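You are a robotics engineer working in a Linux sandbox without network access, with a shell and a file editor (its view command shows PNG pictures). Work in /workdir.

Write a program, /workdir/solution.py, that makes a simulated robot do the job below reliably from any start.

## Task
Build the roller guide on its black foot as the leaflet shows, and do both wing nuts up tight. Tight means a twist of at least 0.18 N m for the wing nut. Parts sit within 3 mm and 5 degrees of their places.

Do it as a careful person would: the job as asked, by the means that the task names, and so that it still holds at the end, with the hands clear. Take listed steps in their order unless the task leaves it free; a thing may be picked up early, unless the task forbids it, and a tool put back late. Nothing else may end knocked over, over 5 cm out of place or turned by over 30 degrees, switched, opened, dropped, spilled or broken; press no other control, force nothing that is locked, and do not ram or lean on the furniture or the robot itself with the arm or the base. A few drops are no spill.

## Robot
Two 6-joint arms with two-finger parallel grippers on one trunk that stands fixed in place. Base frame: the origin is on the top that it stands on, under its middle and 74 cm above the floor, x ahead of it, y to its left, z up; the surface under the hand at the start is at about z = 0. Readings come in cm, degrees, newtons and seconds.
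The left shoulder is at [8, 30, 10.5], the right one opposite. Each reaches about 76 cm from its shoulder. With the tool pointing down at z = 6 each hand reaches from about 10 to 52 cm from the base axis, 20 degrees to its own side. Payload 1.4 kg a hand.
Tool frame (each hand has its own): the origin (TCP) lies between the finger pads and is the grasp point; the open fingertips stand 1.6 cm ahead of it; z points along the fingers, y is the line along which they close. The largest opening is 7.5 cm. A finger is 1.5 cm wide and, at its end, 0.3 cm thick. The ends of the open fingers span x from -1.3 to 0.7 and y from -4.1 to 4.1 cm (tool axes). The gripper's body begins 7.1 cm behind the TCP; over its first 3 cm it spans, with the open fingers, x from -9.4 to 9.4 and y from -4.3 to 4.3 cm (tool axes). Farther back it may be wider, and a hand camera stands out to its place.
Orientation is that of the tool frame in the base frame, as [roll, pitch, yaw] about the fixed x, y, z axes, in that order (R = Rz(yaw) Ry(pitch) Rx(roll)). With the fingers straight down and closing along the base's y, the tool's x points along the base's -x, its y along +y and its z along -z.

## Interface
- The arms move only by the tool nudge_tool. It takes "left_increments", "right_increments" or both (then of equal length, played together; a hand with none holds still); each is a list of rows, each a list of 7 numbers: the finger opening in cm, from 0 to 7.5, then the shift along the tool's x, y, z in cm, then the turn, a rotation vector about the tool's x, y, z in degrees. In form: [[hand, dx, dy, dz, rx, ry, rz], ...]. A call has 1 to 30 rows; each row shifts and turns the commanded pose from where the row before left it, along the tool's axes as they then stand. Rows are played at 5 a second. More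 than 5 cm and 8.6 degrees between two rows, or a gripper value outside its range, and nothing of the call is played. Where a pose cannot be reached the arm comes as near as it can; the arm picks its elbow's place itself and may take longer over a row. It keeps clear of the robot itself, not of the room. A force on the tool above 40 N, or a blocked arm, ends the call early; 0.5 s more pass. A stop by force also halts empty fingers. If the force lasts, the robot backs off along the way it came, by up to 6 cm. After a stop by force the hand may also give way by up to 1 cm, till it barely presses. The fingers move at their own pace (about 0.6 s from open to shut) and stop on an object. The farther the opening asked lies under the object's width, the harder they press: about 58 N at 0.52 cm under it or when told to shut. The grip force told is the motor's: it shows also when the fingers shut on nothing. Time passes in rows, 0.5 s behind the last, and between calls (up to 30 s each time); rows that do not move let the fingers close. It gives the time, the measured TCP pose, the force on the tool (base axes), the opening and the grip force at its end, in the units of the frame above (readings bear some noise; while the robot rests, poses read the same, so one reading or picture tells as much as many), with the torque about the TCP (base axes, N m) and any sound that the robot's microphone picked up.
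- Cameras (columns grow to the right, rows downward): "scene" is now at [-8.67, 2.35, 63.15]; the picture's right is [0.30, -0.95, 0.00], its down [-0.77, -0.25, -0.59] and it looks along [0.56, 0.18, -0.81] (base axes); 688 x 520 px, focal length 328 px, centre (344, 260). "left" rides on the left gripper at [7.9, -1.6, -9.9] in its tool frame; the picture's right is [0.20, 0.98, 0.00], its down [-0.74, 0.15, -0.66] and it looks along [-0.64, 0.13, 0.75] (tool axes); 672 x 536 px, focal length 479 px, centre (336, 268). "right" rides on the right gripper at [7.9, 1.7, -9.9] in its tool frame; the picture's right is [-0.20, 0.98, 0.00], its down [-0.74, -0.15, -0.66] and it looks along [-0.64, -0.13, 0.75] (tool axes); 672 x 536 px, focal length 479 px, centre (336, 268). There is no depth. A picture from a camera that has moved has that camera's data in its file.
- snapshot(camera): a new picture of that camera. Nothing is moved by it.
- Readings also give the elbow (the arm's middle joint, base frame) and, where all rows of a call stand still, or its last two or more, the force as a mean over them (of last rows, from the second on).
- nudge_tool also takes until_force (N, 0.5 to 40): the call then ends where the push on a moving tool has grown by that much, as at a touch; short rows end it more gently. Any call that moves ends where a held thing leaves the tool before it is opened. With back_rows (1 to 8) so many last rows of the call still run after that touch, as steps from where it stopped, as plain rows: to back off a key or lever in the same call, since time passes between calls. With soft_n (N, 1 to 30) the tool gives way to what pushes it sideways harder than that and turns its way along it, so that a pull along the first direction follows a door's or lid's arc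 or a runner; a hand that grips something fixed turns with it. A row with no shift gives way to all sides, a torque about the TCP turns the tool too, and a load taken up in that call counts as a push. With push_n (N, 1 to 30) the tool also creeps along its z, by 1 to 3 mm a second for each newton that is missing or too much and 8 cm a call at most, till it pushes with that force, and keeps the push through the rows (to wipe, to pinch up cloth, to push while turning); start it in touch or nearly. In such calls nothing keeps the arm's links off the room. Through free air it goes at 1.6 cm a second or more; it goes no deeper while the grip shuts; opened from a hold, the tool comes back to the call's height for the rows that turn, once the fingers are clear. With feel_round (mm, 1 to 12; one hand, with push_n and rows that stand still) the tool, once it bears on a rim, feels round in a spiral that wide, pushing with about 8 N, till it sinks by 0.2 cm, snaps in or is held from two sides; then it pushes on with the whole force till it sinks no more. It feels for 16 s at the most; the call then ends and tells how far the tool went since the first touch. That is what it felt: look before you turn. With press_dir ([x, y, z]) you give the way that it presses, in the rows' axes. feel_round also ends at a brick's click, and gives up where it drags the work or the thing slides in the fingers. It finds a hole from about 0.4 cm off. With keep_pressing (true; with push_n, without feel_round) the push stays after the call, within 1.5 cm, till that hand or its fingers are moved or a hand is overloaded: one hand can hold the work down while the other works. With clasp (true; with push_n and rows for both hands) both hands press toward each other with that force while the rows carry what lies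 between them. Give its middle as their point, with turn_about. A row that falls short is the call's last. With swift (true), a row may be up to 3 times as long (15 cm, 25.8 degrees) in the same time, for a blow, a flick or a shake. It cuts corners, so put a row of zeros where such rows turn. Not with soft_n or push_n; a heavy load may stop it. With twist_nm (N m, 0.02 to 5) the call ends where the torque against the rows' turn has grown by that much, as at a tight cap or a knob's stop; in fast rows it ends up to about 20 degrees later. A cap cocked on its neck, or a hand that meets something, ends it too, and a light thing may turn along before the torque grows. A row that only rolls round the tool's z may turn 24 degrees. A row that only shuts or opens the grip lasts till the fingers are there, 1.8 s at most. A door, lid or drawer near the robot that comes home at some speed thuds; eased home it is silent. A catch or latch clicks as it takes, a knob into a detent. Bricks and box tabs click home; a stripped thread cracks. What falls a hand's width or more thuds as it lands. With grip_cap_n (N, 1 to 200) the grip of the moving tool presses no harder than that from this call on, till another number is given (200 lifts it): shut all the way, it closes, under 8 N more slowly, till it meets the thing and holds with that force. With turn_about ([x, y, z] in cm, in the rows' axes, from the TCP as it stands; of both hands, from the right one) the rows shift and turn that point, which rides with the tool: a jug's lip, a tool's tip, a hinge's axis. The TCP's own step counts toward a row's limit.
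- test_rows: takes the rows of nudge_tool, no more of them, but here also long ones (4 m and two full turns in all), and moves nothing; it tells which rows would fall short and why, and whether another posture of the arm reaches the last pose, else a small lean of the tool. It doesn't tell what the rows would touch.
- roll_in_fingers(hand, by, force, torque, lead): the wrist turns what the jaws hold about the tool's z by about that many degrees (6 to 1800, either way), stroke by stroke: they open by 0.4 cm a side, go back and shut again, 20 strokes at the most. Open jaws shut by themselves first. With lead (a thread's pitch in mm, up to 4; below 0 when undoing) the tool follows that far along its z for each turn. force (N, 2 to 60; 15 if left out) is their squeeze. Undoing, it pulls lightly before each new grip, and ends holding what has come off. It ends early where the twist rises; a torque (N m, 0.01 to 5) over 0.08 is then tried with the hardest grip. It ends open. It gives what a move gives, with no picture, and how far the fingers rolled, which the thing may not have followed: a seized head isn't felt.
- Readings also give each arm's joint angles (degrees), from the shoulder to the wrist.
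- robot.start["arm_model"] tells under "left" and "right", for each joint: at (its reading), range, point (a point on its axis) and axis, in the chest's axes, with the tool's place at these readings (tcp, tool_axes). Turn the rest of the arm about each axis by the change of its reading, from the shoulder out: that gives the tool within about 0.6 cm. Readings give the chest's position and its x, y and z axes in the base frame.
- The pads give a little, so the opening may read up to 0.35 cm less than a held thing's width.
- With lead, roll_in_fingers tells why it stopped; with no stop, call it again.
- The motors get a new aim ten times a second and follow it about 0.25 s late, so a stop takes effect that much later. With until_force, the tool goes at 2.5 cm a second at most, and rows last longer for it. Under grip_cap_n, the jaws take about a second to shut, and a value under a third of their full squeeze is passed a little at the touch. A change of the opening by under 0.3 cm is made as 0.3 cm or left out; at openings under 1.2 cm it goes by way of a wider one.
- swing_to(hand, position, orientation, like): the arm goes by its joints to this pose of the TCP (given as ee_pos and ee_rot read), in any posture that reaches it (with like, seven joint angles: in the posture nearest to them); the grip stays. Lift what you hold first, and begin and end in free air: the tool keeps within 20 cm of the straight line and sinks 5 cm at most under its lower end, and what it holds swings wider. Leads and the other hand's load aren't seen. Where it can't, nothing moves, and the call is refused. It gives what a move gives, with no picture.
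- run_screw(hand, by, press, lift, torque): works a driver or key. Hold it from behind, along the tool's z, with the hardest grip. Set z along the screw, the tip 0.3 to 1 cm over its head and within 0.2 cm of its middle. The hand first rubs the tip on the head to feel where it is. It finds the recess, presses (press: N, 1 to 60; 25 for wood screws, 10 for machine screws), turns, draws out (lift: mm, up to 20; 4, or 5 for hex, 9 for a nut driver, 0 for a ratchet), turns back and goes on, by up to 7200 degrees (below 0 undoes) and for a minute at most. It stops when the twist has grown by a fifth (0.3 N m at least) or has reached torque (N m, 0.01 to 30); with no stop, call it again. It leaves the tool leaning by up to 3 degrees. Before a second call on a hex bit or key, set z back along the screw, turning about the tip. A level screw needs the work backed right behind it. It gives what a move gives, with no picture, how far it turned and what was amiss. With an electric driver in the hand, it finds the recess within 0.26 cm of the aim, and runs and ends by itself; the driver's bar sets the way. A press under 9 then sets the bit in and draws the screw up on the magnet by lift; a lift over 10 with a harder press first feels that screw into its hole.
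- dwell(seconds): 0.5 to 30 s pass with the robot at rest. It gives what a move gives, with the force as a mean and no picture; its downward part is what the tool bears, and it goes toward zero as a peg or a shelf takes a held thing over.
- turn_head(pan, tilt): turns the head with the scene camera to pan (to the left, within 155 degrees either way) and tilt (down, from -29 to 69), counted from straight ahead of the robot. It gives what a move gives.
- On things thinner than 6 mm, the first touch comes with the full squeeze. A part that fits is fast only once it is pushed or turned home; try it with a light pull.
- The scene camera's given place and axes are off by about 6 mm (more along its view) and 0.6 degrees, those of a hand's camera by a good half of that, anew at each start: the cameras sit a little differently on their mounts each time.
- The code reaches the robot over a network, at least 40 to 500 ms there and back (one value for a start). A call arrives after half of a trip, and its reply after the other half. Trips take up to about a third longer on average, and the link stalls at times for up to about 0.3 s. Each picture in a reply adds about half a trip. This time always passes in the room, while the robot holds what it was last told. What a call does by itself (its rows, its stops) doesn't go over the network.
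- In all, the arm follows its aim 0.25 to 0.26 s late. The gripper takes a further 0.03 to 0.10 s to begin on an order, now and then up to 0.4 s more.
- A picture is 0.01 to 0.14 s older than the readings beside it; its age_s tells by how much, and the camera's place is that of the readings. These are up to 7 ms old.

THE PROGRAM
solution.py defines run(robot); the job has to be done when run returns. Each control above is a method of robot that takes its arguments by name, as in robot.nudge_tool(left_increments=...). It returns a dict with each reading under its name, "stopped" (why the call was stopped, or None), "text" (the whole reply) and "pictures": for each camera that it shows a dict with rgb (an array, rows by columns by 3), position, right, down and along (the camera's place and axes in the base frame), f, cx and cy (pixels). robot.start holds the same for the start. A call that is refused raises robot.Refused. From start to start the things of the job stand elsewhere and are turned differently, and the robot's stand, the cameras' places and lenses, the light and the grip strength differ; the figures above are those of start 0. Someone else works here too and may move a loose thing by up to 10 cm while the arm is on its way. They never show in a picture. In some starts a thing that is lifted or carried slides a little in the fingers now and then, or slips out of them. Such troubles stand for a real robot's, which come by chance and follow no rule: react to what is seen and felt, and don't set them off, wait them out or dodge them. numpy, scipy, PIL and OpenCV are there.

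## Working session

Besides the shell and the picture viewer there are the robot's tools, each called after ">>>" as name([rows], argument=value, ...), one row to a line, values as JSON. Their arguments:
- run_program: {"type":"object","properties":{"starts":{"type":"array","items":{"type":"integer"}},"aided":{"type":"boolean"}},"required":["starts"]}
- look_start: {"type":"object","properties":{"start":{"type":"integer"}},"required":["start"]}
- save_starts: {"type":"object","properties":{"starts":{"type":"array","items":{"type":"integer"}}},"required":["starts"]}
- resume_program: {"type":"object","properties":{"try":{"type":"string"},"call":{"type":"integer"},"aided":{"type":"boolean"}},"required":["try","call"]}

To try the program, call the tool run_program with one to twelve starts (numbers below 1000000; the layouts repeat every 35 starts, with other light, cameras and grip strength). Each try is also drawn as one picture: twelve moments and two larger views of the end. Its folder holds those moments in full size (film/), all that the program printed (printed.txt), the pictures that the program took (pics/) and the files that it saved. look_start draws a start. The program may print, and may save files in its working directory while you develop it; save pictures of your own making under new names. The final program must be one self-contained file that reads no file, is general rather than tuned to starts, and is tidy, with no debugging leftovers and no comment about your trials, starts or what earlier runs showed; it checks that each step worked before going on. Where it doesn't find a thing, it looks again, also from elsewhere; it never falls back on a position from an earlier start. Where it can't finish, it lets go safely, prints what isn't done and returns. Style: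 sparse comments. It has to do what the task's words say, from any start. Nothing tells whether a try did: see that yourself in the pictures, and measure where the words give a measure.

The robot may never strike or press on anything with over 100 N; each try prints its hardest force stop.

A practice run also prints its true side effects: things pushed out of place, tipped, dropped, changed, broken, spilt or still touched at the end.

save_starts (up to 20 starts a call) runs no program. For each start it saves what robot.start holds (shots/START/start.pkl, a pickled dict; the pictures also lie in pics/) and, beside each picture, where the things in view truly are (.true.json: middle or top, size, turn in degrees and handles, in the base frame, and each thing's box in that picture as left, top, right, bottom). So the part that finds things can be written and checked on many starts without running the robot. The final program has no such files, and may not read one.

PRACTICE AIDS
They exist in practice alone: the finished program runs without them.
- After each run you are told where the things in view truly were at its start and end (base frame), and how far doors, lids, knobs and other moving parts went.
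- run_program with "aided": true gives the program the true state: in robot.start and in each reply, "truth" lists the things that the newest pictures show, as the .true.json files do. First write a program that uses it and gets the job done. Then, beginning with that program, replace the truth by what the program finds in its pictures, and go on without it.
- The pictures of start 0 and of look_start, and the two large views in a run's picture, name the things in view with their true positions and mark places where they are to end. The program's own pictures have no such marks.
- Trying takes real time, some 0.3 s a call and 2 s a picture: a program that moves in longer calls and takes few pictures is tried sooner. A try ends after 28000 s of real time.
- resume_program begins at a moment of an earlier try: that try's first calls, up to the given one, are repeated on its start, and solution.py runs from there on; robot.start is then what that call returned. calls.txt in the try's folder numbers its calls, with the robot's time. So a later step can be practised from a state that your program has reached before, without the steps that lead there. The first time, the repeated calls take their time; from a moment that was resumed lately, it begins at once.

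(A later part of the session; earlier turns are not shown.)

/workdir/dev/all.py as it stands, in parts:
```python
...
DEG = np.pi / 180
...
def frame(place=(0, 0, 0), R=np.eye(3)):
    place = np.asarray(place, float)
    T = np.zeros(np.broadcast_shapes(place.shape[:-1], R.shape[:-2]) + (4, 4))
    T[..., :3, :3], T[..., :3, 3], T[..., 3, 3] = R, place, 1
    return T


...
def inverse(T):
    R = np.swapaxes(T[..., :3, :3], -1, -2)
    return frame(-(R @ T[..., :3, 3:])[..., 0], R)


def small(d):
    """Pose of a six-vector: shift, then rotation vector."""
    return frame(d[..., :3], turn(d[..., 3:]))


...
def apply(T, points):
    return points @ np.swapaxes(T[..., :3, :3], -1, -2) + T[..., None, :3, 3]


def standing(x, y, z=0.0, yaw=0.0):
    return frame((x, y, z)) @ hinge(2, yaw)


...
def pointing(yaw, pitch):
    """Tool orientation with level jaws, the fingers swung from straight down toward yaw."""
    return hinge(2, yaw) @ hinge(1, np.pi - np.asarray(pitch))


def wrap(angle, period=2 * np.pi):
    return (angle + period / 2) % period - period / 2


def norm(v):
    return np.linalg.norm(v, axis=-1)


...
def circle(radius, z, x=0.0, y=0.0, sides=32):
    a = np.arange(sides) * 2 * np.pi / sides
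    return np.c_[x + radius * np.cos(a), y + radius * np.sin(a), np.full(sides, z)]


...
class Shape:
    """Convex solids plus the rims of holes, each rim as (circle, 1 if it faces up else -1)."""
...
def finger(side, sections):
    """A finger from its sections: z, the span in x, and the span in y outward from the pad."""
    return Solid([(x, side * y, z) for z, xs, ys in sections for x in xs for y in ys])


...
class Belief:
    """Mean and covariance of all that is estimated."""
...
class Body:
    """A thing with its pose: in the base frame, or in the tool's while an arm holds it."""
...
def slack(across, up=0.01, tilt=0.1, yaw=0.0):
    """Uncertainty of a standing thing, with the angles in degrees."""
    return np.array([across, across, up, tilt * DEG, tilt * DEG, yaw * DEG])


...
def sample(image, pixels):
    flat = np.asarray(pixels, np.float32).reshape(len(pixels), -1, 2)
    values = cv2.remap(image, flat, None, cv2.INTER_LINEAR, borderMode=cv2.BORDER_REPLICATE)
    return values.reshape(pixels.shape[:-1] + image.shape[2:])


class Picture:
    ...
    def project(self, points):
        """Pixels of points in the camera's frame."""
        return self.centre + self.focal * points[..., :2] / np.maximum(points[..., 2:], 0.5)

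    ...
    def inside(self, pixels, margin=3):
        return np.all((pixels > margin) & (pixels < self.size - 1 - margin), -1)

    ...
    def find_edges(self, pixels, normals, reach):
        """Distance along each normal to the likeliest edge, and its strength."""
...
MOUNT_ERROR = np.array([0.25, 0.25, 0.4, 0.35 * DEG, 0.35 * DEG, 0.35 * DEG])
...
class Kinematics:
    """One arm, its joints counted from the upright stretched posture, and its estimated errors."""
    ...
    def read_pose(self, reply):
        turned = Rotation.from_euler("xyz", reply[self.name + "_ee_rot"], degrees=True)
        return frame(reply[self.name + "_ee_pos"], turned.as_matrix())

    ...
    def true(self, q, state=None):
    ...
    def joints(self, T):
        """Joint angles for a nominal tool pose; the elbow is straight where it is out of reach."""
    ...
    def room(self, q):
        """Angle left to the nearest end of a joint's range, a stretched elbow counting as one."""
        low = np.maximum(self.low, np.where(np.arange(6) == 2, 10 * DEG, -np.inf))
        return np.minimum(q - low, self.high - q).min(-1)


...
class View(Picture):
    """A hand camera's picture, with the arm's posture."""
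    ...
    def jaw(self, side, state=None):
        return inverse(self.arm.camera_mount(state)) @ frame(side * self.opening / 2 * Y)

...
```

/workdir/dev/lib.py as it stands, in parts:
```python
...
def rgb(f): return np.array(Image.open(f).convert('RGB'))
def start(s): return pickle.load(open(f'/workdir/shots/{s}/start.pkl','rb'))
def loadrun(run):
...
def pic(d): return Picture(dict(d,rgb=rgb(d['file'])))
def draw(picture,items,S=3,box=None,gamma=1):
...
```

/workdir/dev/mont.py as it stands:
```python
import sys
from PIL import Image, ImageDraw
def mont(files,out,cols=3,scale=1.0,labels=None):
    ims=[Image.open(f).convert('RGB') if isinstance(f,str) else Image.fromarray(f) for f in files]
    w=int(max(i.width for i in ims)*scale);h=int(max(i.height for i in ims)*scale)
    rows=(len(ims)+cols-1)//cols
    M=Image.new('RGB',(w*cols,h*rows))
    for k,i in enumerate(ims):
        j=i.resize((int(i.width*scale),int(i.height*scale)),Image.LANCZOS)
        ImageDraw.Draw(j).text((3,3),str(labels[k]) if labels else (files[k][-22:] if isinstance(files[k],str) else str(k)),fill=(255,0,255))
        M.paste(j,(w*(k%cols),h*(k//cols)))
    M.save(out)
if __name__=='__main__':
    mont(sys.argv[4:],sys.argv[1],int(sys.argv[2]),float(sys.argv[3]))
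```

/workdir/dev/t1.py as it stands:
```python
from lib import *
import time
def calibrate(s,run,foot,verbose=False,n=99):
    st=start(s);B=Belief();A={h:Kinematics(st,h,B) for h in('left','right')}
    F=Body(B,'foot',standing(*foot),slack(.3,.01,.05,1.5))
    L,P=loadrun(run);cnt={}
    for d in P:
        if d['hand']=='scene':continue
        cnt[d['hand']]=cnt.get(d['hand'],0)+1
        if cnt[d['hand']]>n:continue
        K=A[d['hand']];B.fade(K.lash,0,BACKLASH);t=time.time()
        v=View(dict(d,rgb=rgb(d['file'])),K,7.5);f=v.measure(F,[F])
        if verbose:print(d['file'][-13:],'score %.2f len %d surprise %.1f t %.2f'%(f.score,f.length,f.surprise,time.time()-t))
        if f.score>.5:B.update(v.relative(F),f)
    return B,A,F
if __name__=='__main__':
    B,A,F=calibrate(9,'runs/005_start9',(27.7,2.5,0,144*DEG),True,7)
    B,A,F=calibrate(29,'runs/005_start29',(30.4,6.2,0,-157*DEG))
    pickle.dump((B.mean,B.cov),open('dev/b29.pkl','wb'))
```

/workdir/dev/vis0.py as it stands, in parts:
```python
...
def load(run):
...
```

```bash
cd /workdir; cat > dev/t4.py <<'E'
from lib import *
def truth(s):
    out={}
    for f in sorted(glob.glob(f'shots/{s}/pics/*.true.json')):
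        for t in json.load(open(f))['things']: out[(t['name'],tuple(t['centre']))]=t
    return list(out.values())
if __name__=='__main__':
  for s in range(35):
    T=truth(s);f=[t for t in T if t['name']=='guide foot']
    if not f: print(s,'nofoot');continue
    f=f[0];c=np.array(f['centre'][:2]);u=np.array([np.cos(f['yaw']*DEG),np.sin(f['yaw']*DEG)])
    ax=[norm(np.array(t['centre'][:2])-(6,30)) for t in T if t['name']=='steel axle']
    wa=[norm(np.array(t['centre'][:2])-(6,30)) for t in T if t['name']=='thrust washer']
    az=np.arctan2(c[1]-30,c[0]-6)/DEG
    print(s,c,'L',[int(norm(c+k*u-(6,30))) for k in(-6.3,6.3)],'R',[int(norm(c+k*u-(6,-30))) for k in(-6.3,6.3)],'relyaw',int(wrap(f['yaw']-az,180)),'axle',np.array(ax).astype(int),'wash',np.array(wa).astype(int))
  st=start(0);K=Kinematics(st,'left',Belief())
  for r in range(16,56,2):
    print(r,[int(K.room(K.joints(frame((6+r,30,z))@pointing(np.linspace(-90,90,13)*DEG,0))).min()/DEG) for z in(7.5,8.5,10,12)])
E
python dev/t4.py
```

```text
0 [40.3 23.3] L [38, 31] R [69, 57] relyaw 56 axle [69 66 62] wash [48 44]
1 [33.6 28.8] L [25, 30] R [69, 60] relyaw -66 axle [48 47 46] wash [36 32 30]
2 [38.6 12.3] L [39, 35] R [48, 58] relyaw -67 axle [43 41 40] wash [24 20]
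3 [15.4  9. ] L [19, 27] R [46, 34] relyaw -51 axle [35 34 33] wash [22]
4 [29.5 25. ] L [29, 18] R [63, 56] relyaw 21 axle [39 40 41] wash [23 20 19]
5 [26.7 16.8] L [27, 23] R [44, 57] relyaw -73 axle [40 40] wash [21 20]
6 [31.6 19.5] L [31, 25] R [50, 60] relyaw -59 axle [45 42 39] wash [27 26]
7 [31.6 19.8] L [30, 25] R [50, 61] relyaw -66 axle [38 38 39] wash [15]
8 [39.9 23.2] L [40, 28] R [65, 61] relyaw -1 axle [41 41 41] wash [28 23 19]
9 [27.7  2.5] L [41, 29] R [39, 39] relyaw 15 axle [36 36 36] wash [20 19 20]
10 [19.6 10.4] L [24, 24] R [47, 37] relyaw 89 axle [50] wash [37 34 32]
11 [20.4 12.2] L [29, 16] R [41, 48] relyaw 0 axle [34 34 35] wash [17]
12 [29.7  4.3] L [38, 31] R [35, 47] relyaw -54 axle [47 45 44] wash [29 28 29]
13 [37.  22.5] L [38, 25] R [64, 58] relyaw 13 axle [44 43] wash [23 23]
14 [22.1 17.7] L [17, 24] R [47, 54] relyaw 52 axle [40 40 40] wash [23]
15 [35.4 27.8] L [35, 23] R [69, 60] relyaw 21 axle [45 42 40] wash [30 26 23]
16 [21.3  6.9] L [32, 23] R [34, 45] relyaw -37 axle [39 38 37] wash [24 21]
17 [12.6 10. ] L [14, 27] R [46, 34] relyaw -9 axle [40] wash [27 22]
18 [24.5 12.1] L [31, 20] R [40, 51] relyaw -35 axle [43 42] wash [24 22]
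19 [28.3 19.3] L [30, 20] R [57, 50] relyaw 36 axle [37] wash [24 23]
20 [22.7 11. ] L [30, 20] R [46, 43] relyaw 40 axle [44 42 40] wash [12]
21 [18.9 22.6] L [18, 12] R [48, 60] relyaw -58 axle [38 39 39] wash [24 23 24]
22 [23.9 13.9] L [19, 29] R [46, 49] relyaw 33 axle [41 41 41] wash [26 25 25]
23 [31.7 19.2] L [22, 33] R [52, 58] relyaw 25 axle [41 40 39] wash [25]
24 [34.3 20.2] L [33, 27] R [52, 62] relyaw -60 axle [44 42 40] wash [27 22 17]
25 [36.9 14.8] L [28, 40] R [51, 58] relyaw 26 axle [43 41 40] wash [26 23 21]
26 [17.6  8.7] L [27, 22] R [34, 46] relyaw -67 axle [38 38 38] wash [18 21 24]
27 [28.3 -2.4] L [34, 44] R [33, 38] relyaw 41 axle [39 40 41] wash [24 25 27]
28 [49.7 14.1] L [41, 51] R [63, 61] relyaw -33 axle [64 61 58] wash [53 49 44]
29 [30.4  6.2] L [36, 32] R [49, 38] relyaw 67 axle [39 38 38] wash [21 21 22]
30 [36.  13.4] L [28, 40] R [49, 56] relyaw 26 axle [34 35 37] wash [16]
31 [32.8  7. ] L [40, 30] R [41, 50] relyaw -37 axle [39 39 39] wash [15 16]
32 [36.9 30.7] L [25, 36] R [69, 67] relyaw -34 axle [] wash [56 52 48]
33 [37.8 20.3] L [27, 39] R [60, 58] relyaw -25 axle [64 63 62] wash [48 44 40]
34 [30.3 14.4] L [26, 32] R [56, 45] relyaw -58 axle [39 37 35] wash [22 21 21]
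16 [19, 16, 13, 8]
18 [20, 18, 15, 10]
20 [22, 19, 16, 11]
22 [23, 20, 17, 12]
24 [23, 21, 18, 13]
26 [23, 21, 17, 13]
28 [22, 20, 17, 12]
30 [21, 19, 16, 11]
32 [20, 17, 14, 10]
34 [18, 16, 12, 8]
36 [15, 13, 10, 5]
38 [13, 10, 7, 2]
40 [9, 7, 3, -2]
42 [4, 2, -2, -10]
44 [-3, -7, -15, -17]
46 [-12, -13, -15, -17]
48 [-12, -13, -15, -17]
50 [-11, -12, -14, -16]
52 [-10, -11, -13, -15]
54 [-10, -11, -12, -14]
```

```bash
cd /workdir; ls runs/007_start9/pics | grep png; cat > dev/t5.py <<'E'
from lib import *
L,P=loadrun('runs/007_start9');st=start(9);K=Kinematics(st,'left',Belief())
out=[]
for d in P:
    if d['hand']=='scene':
        p=pic(d);T=inverse(p.pose)@K.read_pose(d['rd'])
        c=p.project(apply(T,np.array([[0,0,-9.]])))[0];print(c,T[:3,3])
        im=p.rgb.astype(np.uint8);im=(255*(im/255)**.6).astype(np.uint8)
        x0,y0=(c-125).astype(int);im=np.pad(im,((200,200),(200,200),(0,0)))[y0+200:y0+450,x0+200:x0+450]
        out.append(cv2.resize(im,None,fx=2.6,fy=2.6,interpolation=cv2.INTER_CUBIC))
mont(out,'v/m.png',3,1)
E
python dev/t5.py
```

```text
000_left.png
000_right.png
000_scene.png
102_scene.png
105_scene.png
108_scene.png
112_scene.png
115_scene.png
118_scene.png
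120_left.png
122_left.png
124_left.png
127_left.png
129_left.png
131_left.png
[337.497 269.04 ] [ 7.988  0.166 39.345]
[339.297 271.125] [ 8.257  0.675 39.657]
[337.583 273.228] [ 7.997  0.915 39.714]
[339.303 273.205] [ 8.257  1.014 40.025]
[339.121 271.124] [ 8.237  0.696 39.621]
[337.055 273.144] [ 7.917  0.915 39.756]
```

View /workdir/v/m.png

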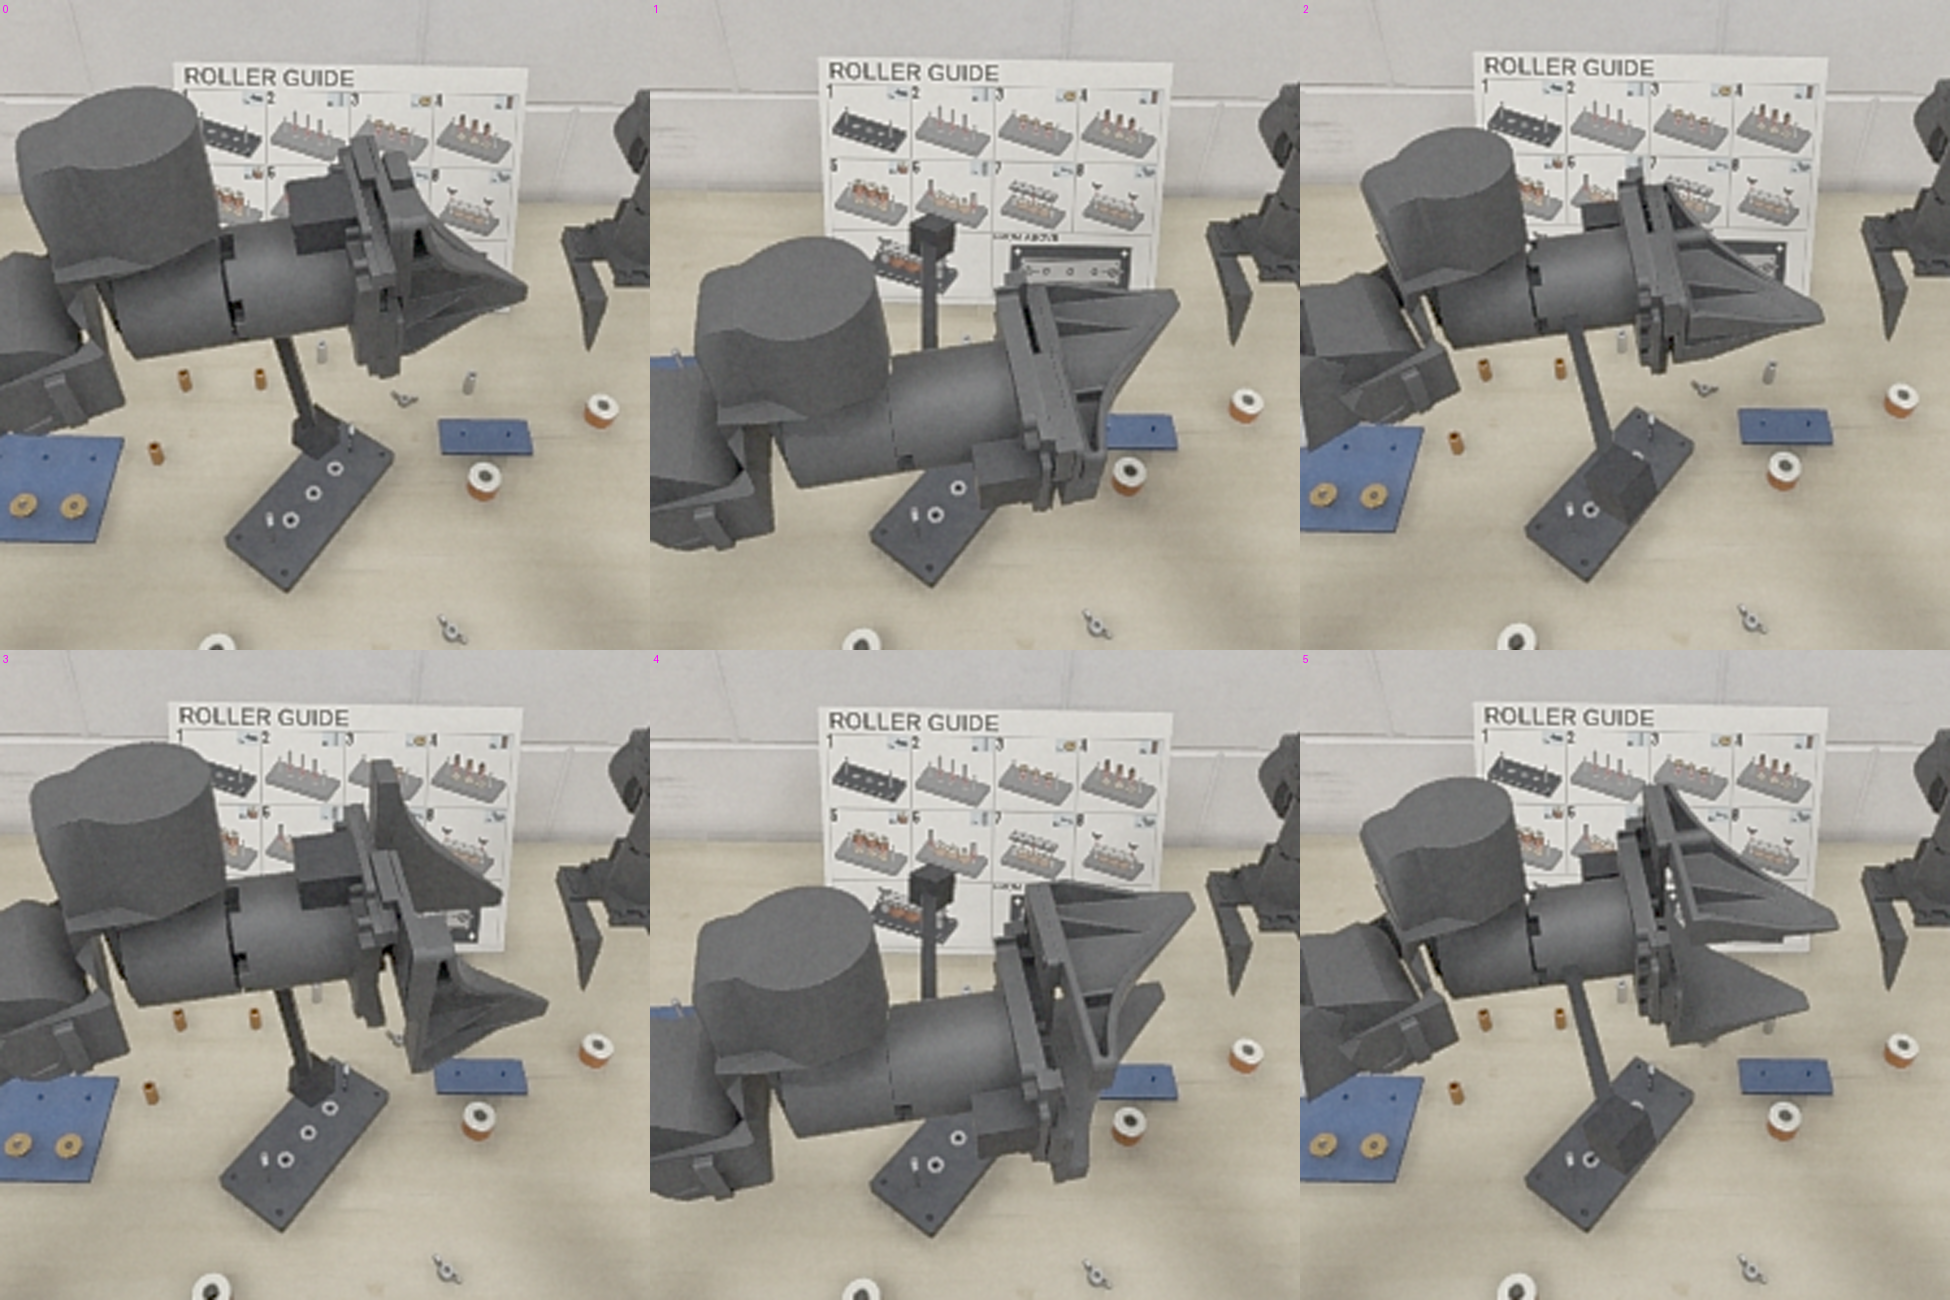

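```bash
cd /workdir; cat > dev/t5.py <<'E'
from t1 import *
B,A,F=calibrate(9,'runs/005_start9',(27.7,2.5,0,144*DEG));K=A['left']
pickle.dump((B.mean,B.cov),open('dev/b9.pkl','wb'))
print(B.mean[K.mount],np.sqrt(np.diag(B.cov)[K.mount]));print(K.nominal_mount)
L,P=loadrun('runs/007_start9')
out=[]
TIP=[(1.6, (0.1, 0.7), (0.0, 0.3)), (-0.3, (-1.3, 0.7), (0.0, 0.8))]
MID=[TIP[1],(-3.5,(-4.0,0.7),(0,2.0))]
ROOT=[MID[1],(-6.0,(-8.5,0.7),(0,4.0)),(-7.1,(-8.5,0.7),(0,4.0))]
fing={s:Shape([finger(s,k) for k in(TIP,MID,ROOT)],step=.4) for s in(-1,1)}
body=Shape([box((-9.4,.7),(-4.8,4.8),(-9.3,-7.1)),rod(3,-19,-9,-4.45)],step=.5)
cam=Shape([box((-1.5,1.5),(-1.5,1.5),(-2.6,0))],step=.4)
for d in P:
    if d['hand']=='scene':
        p=pic(d);T=inverse(p.pose)@K.true(K.joints(K.read_pose(d['rd'])))
        c=p.project(apply(T,np.array([[0,0,-6.]])))[0];w=d['rd']['left_width']
        out.append(draw(p,[(fing[s],T@frame(s*w/2*Y),[]) for s in(-1,1)]+[(body,T,[]),(cam,T@K.nominal_mount,[])],3,np.r_[c-105,c+105],.6))
mont(out,'v/m.png',3,1)
out=[]
for d in P:
    if d['hand']=='left':
        w=d['rd']['left_width'];v=View(dict(d,rgb=rgb(d['file'])),K,w);print(w)
        out.append(draw(v,[(fing[s],v.jaw(s),[]) for s in(-1,1)],1,(0,0,672,536),.5))
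mont(out,'v/m2.png',3,1)
E
python dev/t5.py
```

```text
[-0.248  0.424 -0.398 -0.011 -0.     0.003] [0.073 0.058 0.054 0.001 0.004 0.004]
[[  0.203  -0.739  -0.643   7.882]
 [  0.979   0.153   0.134  -1.744]
 [ -0.     -0.657   0.754 -10.035]
 [  0.      0.      0.      1.   ]]
7.47
4.98
2.97
1.47
0.75
0.0
```

View /workdir/v/m.png

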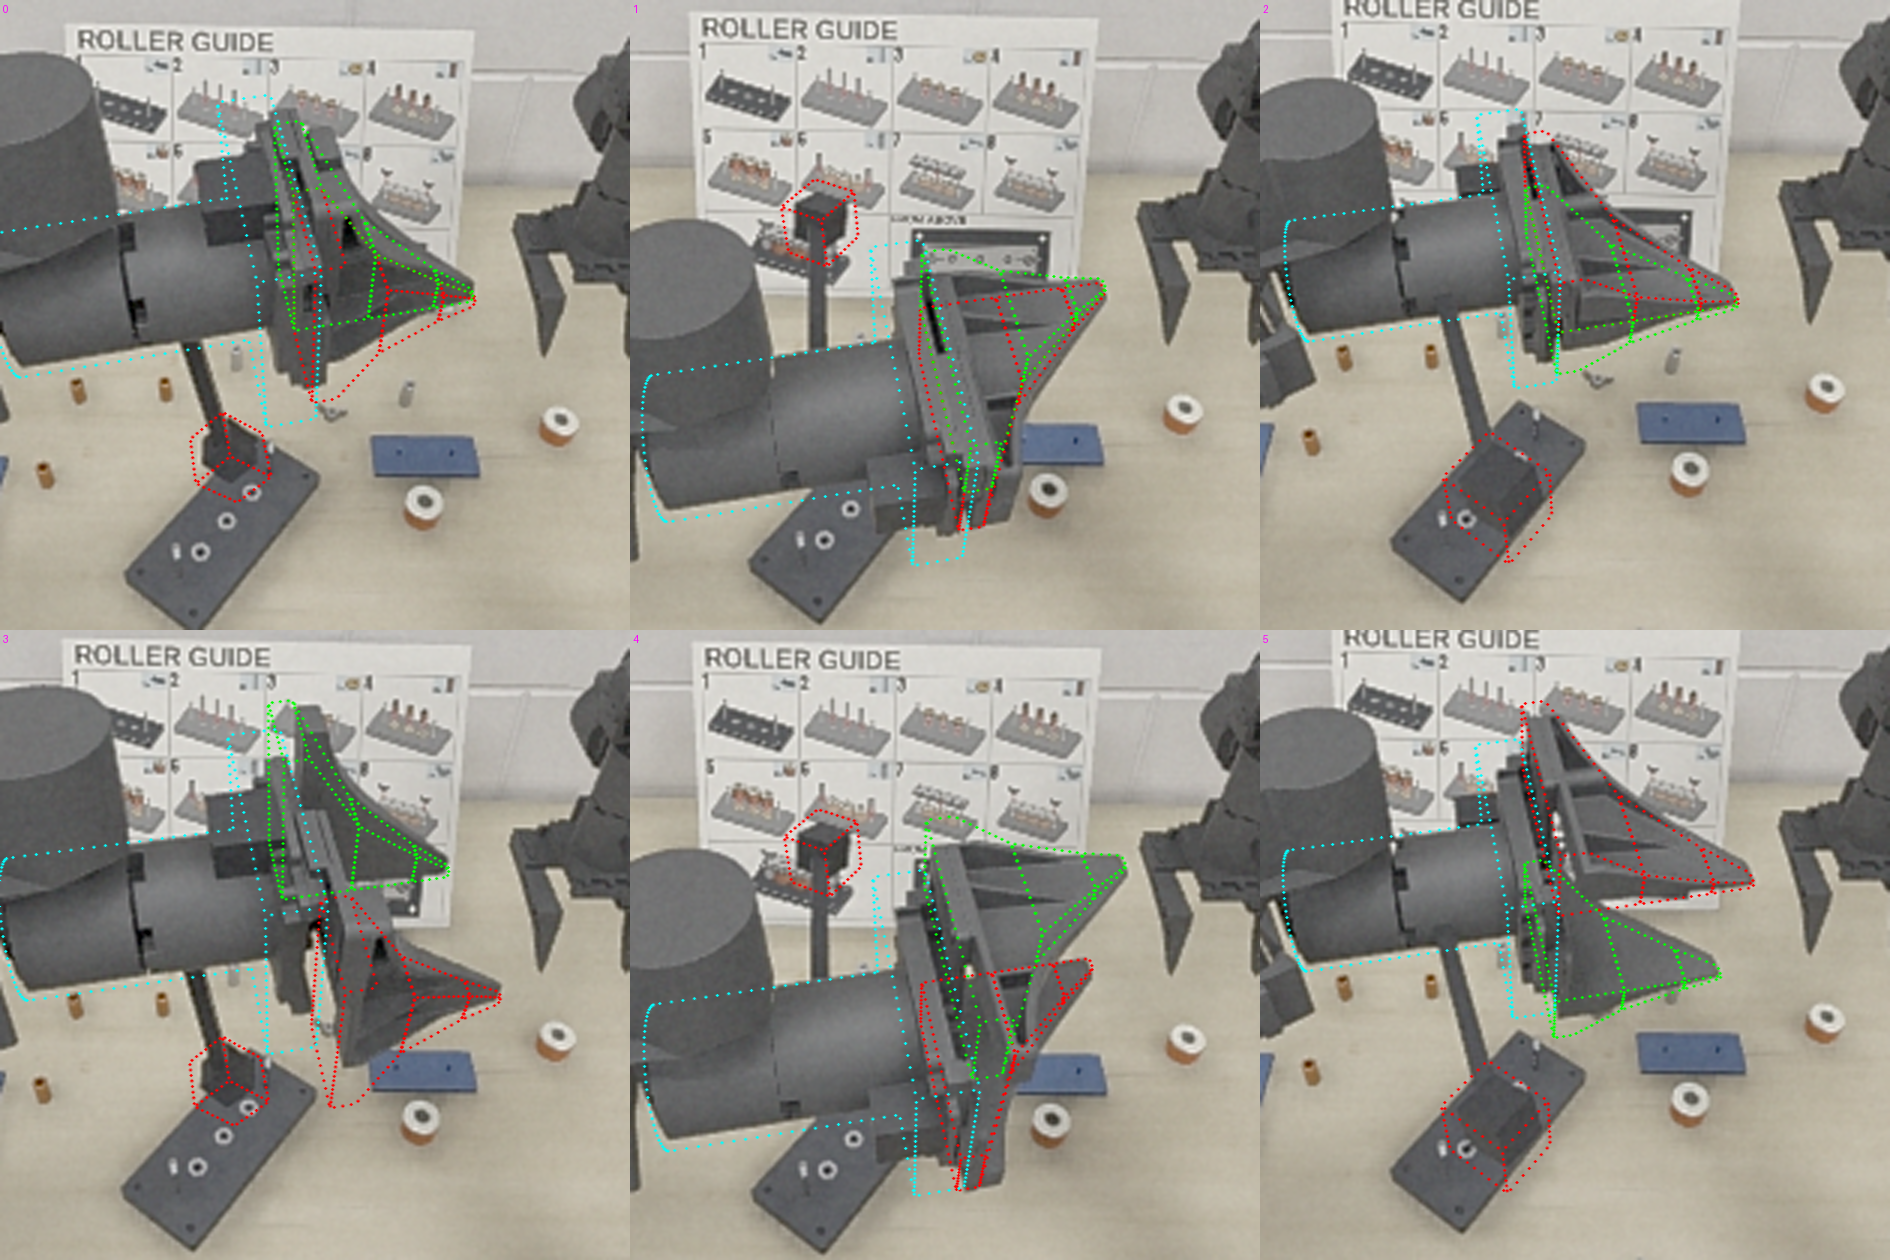

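View /workdir/v/m2.png

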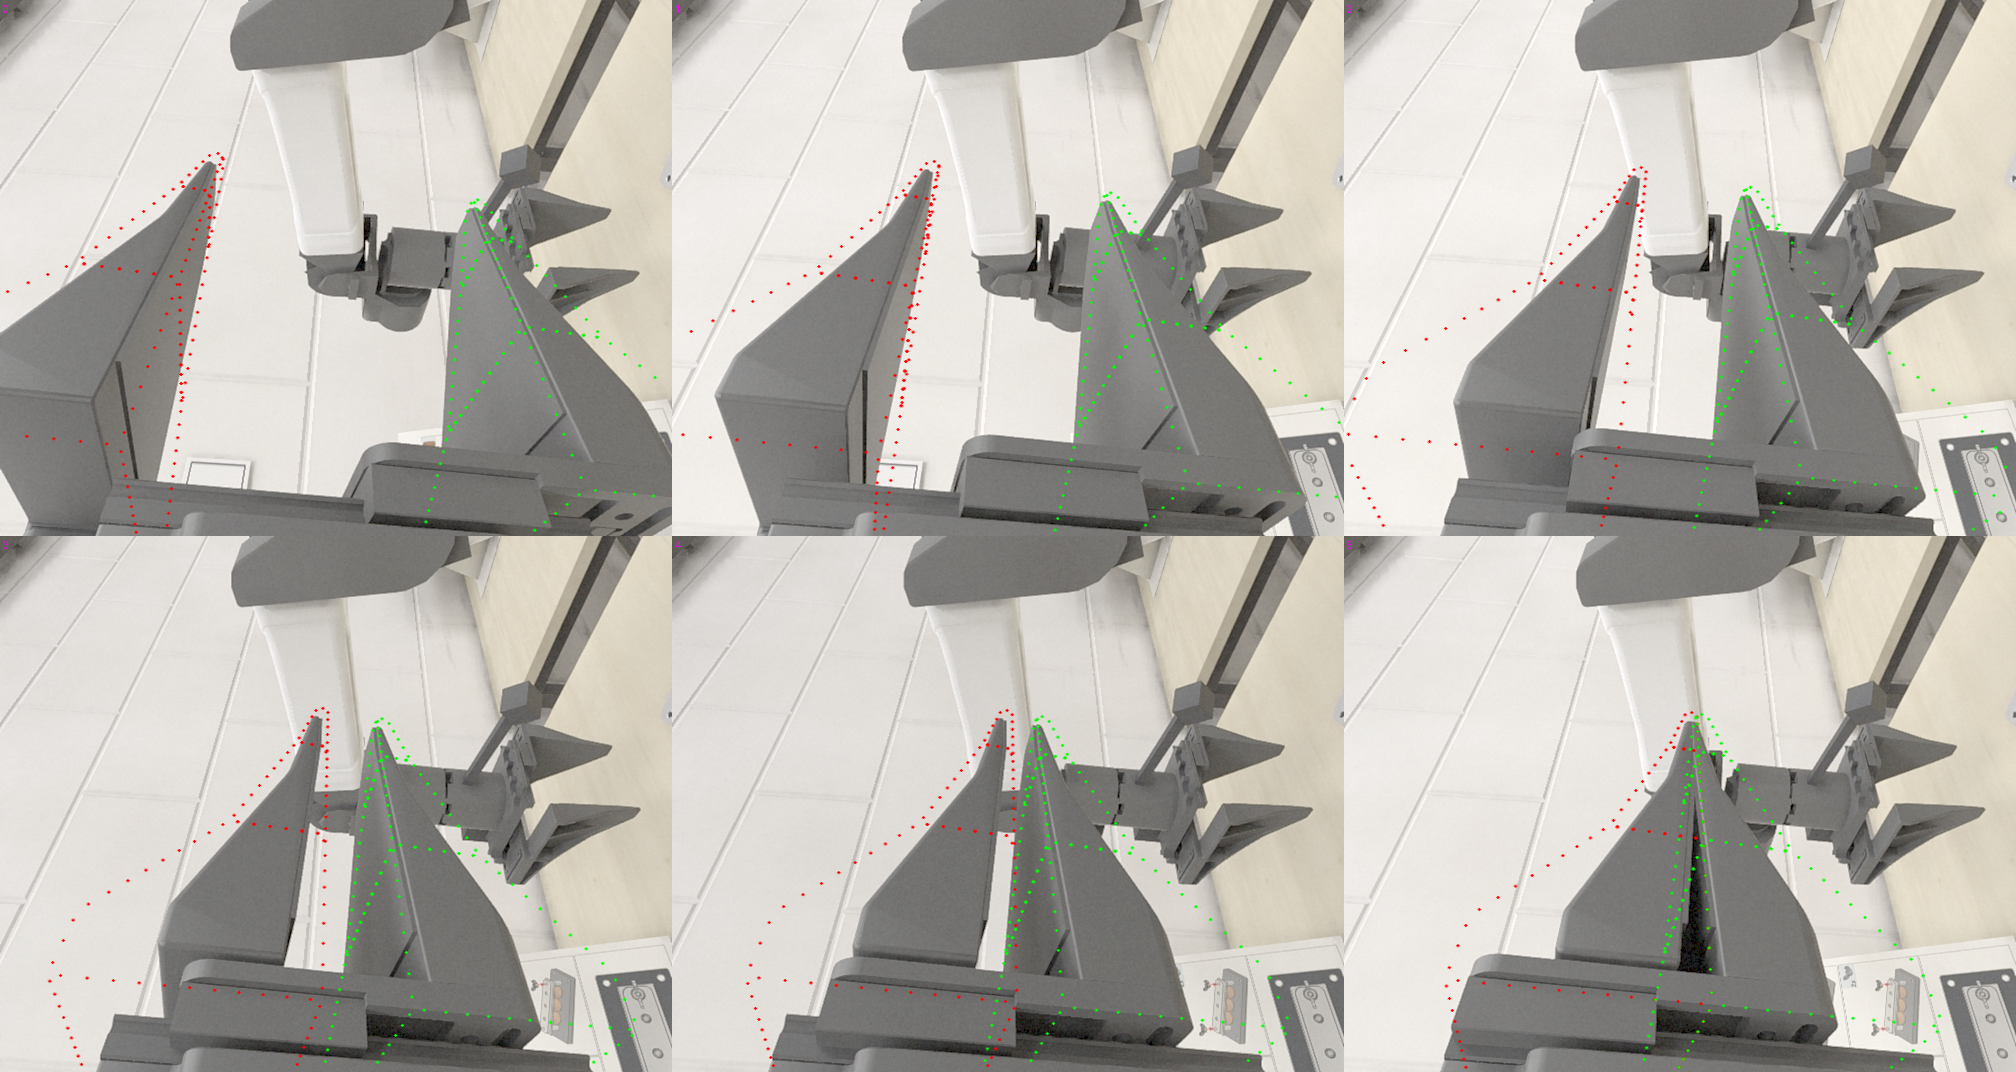

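```bash
cd /workdir; cat > dev/t6.py <<'E'
from lib import *
st=start(9);B=Belief();A={h:Kinematics(st,h,B) for h in('left','right')};F=Body(B,'foot',standing(27.7,2.5,0,144*DEG),slack(.3,.01,.05,1.5))
B.mean,B.cov=pickle.load(open('dev/b9.pkl','rb'));K=A['left']
L,P=loadrun('runs/007_start9');P=[d for d in P if d['hand']=='left']
if __name__=='__main__':
  out=[]
  for i,s in((0,-1),(0,1),(2,-1),(2,1),(4,1),(5,1)):
    d=P[i];w=d['rd']['left_width'];v=View(dict(d,rgb=rgb(d['file'])),K,w)
    c=v.project(apply(v.jaw(s),np.array([[.5,0,-.8]])))[0]
    x0,y0=(c-55).astype(int);im=v.rgb[y0:y0+110,x0:x0+110];im=np.clip((im-40)*3,0,255).astype(np.uint8)
    im=cv2.resize(im,None,fx=5.5,fy=5.5,interpolation=cv2.INTER_CUBIC)
    for z in(1.6,1,0,-1,-2):
      for x,col in((.5,(255,0,0)),(0,(0,255,0)),(-1,(0,0,255))):
        u=v.project(apply(v.jaw(s),np.array([[x,0,z]])))[0];cv2.circle(im,tuple(((u-[x0,y0]+.5)*5.5).astype(int)),2,col,-1)
    out.append(im)
  mont(out,'v/m.png',3,1)
E
python dev/t6.py
```

```text
(no output)
```

View /workdir/v/m.png

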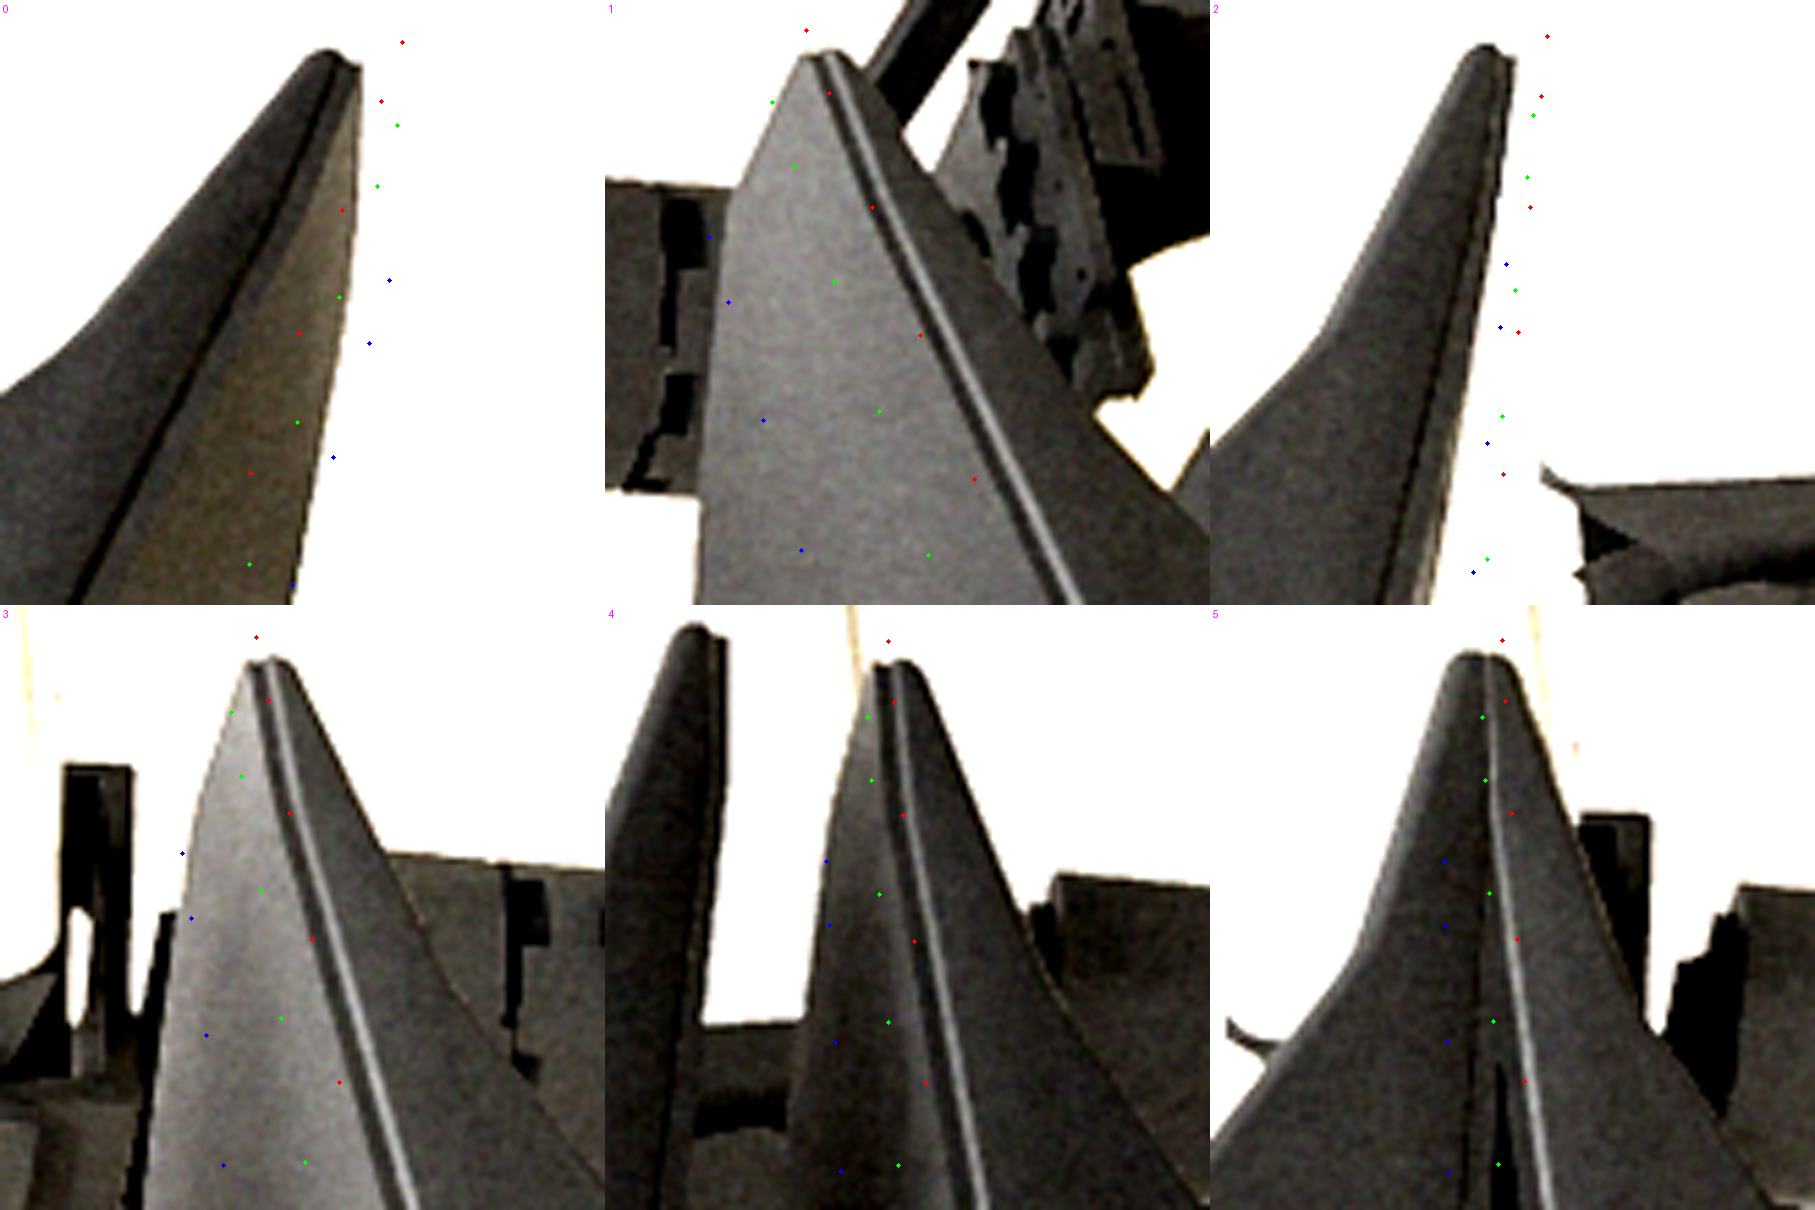

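```bash
cd /workdir; cat > dev/t7.py <<'E'
from lib import *
from scipy.optimize import least_squares
from scipy.sparse import lil_matrix
data=[];mounts=[]
def addm(nom,mean,cov): mounts.append((nom,mean,np.linalg.inv(np.linalg.cholesky(cov))));return len(mounts)-1
for s,bf in((9,'dev/b9.pkl'),(29,'dev/b29.pkl')):
    st=start(s);B=Belief();A={h:Kinematics(st,h,B) for h in('left','right')};m,c=pickle.load(open(bf,'rb'))
    for h,K in A.items():
        k=addm(K.nominal_mount,m[K.mount],c[K.mount,K.mount]+1e-8*np.eye(6))
        data.append((Picture(st['pictures'][h]),k,st[h+'_width']))
        if s==9 and h=='left':
            for d in loadrun('runs/007_start9')[1]:
                if d['hand']=='left' and d['rd']['left_width']>.3:data.append((pic(d),k,d['rd']['left_width']))
for s in range(0,9):
    st=start(s)
    for h in('left','right'):
        K=Kinematics(st,h,Belief());data.append((Picture(st['pictures'][h]),addm(K.nominal_mount,np.zeros(6),np.diag(MOUNT_ERROR**2)),st[h+'_width']))
# z, xback, xfront, yin, yout_back, yout_front
p0=np.array([[1.55,0.1,.42,.06,.25,.25],[.5,-1.0,.55,.08,.4,.45],[-1.2,-2.3,.6,.16,.5,.75],[-4.7,-5.8,.6,.35,1.2,2.3]])
def secs(p,side):
    R=[np.array([[xb,side*yi,z],[xf,side*yi,z],[xb,side*yb,z],[xf,side*yf,z]]) for z,xb,xf,yi,yb,yf in p]
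    return [np.vstack(R[i:i+2]) for i in range(len(R)-1)]
def pose(k,m,side,w): return inverse(mounts[k][0]@small(m))@frame(side*w/2*Y)
def polys(P,p,T,side): return [ConvexHull(P.project(apply(T,c))) for c in secs(p,side)]
def sd(H,u): return np.min([(u@h.equations[:,:2].T+h.equations[:,2]).max(1) for h in H],0)
def outline(H):
    U=[];N=[]
    for h in H:
        for (i,j),e in zip(h.simplices,h.equations):
            a,b=h.points[i],h.points[j];n=max(int(norm(a-b)/2),1);u=a+(b-a)*((np.arange(n)+.5)/n)[:,None];U.append(u);N.append(np.tile(e[:2],(n,1)))
    U=np.vstack(U);N=np.vstack(N);ok=sd(H,U+.7*N)>.5
    return U[ok],N[ok]
p=p0.copy();M=np.array([m for _,m,_ in mounts])
for reach in(14,14,10,8,5,4,3,2):
    obs=[]
    for P,k,w in data:
        for side in(-1,1):
            T=pose(k,M[k],side,w);H=polys(P,p,T,side);U,N=outline(H)
            lim=P.project(apply(T,np.array([[.5,0,-4.2]])))[0,1];ok=P.inside(U,16)&(U[:,1]<lim);U,N=U[ok],N[ok]
            d,s=P.find_edges(U,N,reach);E=U+N*d[:,None]
            g=P.rgb.mean(2);ok=(s>4)&(sample(g,E+2*N)>sample(g,E-2*N)*1.5)
            wt=np.where(U[:,1]<U[:,1].min()+8,2.5,1)
            obs.append((P,k,w,side,E[ok],wt[ok]))
    def res(x):
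        pp=x[:p.size].reshape(p.shape);MM=x[p.size:].reshape(-1,6);r=[]
        for P,k,w,side,E,wt in obs:
            e=sd(polys(P,pp,pose(k,MM[k],side,w),side),E)/(reach/4);r.append(wt*e/np.sqrt(1+.3*e*e)/2)
        return np.concatenate(r+[L@(MM[k]-m) for k,(_,m,L) in enumerate(mounts)]+[(pp-p0).ravel()/.3])
    x=np.r_[p.ravel(),M.ravel()];S=lil_matrix((len(res(x)),len(x)));i=0
    for P,k,w,side,E,wt in obs: S[i:i+len(E),:p.size]=1;S[i:i+len(E),p.size+6*k:p.size+6*k+6]=1;i+=len(E)
    n=i
    for k in range(len(mounts)):S[i:i+6,p.size+6*k:p.size+6*k+6]=1;i+=6
    S[i:,:p.size]=1
    r=least_squares(res,x,jac_sparsity=S,x_scale=np.r_[np.full(p.size,.1),np.tile(MOUNT_ERROR/3,len(mounts))],max_nfev=8)
    p=r.x[:p.size].reshape(p.shape);M=r.x[p.size:].reshape(-1,6);print(reach,n,np.median(abs(r.fun[:n]))*reach/2)
print(p);print(np.c_[M[:,:3],M[:,3:]/DEG]);print(np.array([m for _,m,_ in mounts[:4]])*[1,1,1,57,57,57])
out=[]
for P,k,w in data[:1]+data[3:5]+data[7:16]:
    im=(255*(P.rgb/255)**.6).astype(np.uint8)[130:400,130:560];im=cv2.resize(im,None,fx=1.5,fy=1.5)
    for side in(-1,1):
        for u in outline(polys(P,p,pose(k,M[k],side,w),side))[0][::2]:cv2.circle(im,tuple((((u-130+.5)*1.5-.5)*16).astype(int)),10,(255,0,0),-1,cv2.LINE_AA,4)
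    out.append(im)
mont(out,'v/m.png',3,1)
E
time python dev/t7.py
```

```text
14 7941 0.42358260205465936
14 9168 0.2267482586025989
10 9386 0.2033590533766881
8 9384 0.17914057293479435
5 9364 0.1488844312220337
4 9359 0.1272238212272312
3 9358 0.11770672377325608
2 9351 0.07720357857221201
[[ 1.452 -0.482  0.57   0.012  0.25   0.28 ]
 [ 0.546 -1.38   0.566  0.008  0.007  0.45 ]
 [-1.251 -2.955  0.577  0.086  0.086  0.762]
 [-4.679 -5.827  0.591  0.301  1.2    2.187]]
[[-0.064  0.39  -0.312 -0.477 -0.289  0.388]
 [-0.314 -0.139 -0.172 -0.2    0.077  0.326]
 [ 0.142 -0.309  0.306 -0.269  0.203 -0.035]
 [ 0.1    0.106  0.451 -0.124  0.16  -0.177]
 [ 0.188  0.133 -0.258 -0.328  0.216 -0.073]
 [-0.079  0.138  0.109 -0.183  0.242  0.09 ]
 [-0.001  0.203 -0.012 -0.098  0.264  0.37 ]
 [ 0.075 -0.179 -0.012  0.406 -0.108 -0.172]
 [-0.202 -0.099  0.058 -0.283  0.041  0.344]
 [-0.194  0.166  0.095 -0.229 -0.349 -0.045]
 [-0.036 -0.321 -0.174 -0.25  -0.293  0.06 ]
 [ 0.118 -0.034  0.117 -0.137  0.18  -0.187]
 [ 0.439 -0.161  0.336 -0.524 -0.022 -0.195]
 [-0.196  0.255 -1.014 -0.203 -0.039 -0.148]
 [ 0.238 -0.21   0.151 -0.027  0.129 -0.249]
 [-0.254  0.368  0.383 -0.334 -0.059  0.215]
 [ 0.401 -0.111 -0.227 -0.363 -0.036  0.081]
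 [-0.065  0.442 -0.075 -0.095  0.486 -0.086]
 [ 0.21   0.057  0.129  0.158 -0.081 -0.136]
 [-0.034  0.065 -0.638 -0.315 -0.199  0.205]
 [ 0.27  -0.416  0.083 -0.228 -0.008  0.481]
 [-0.188  0.167  0.35  -0.047 -0.093  0.321]]
[[-0.248  0.424 -0.398 -0.6   -0.02   0.177]
 [-0.185 -0.3   -0.018 -0.245  0.058  0.13 ]
 [ 0.109 -0.238  0.163 -0.308  0.175  0.135]
 [ 0.221 -0.024  0.544 -0.183  0.032 -0.127]]
real	0m20.155s
user	0m19.664s
sys	0m0.664s
```

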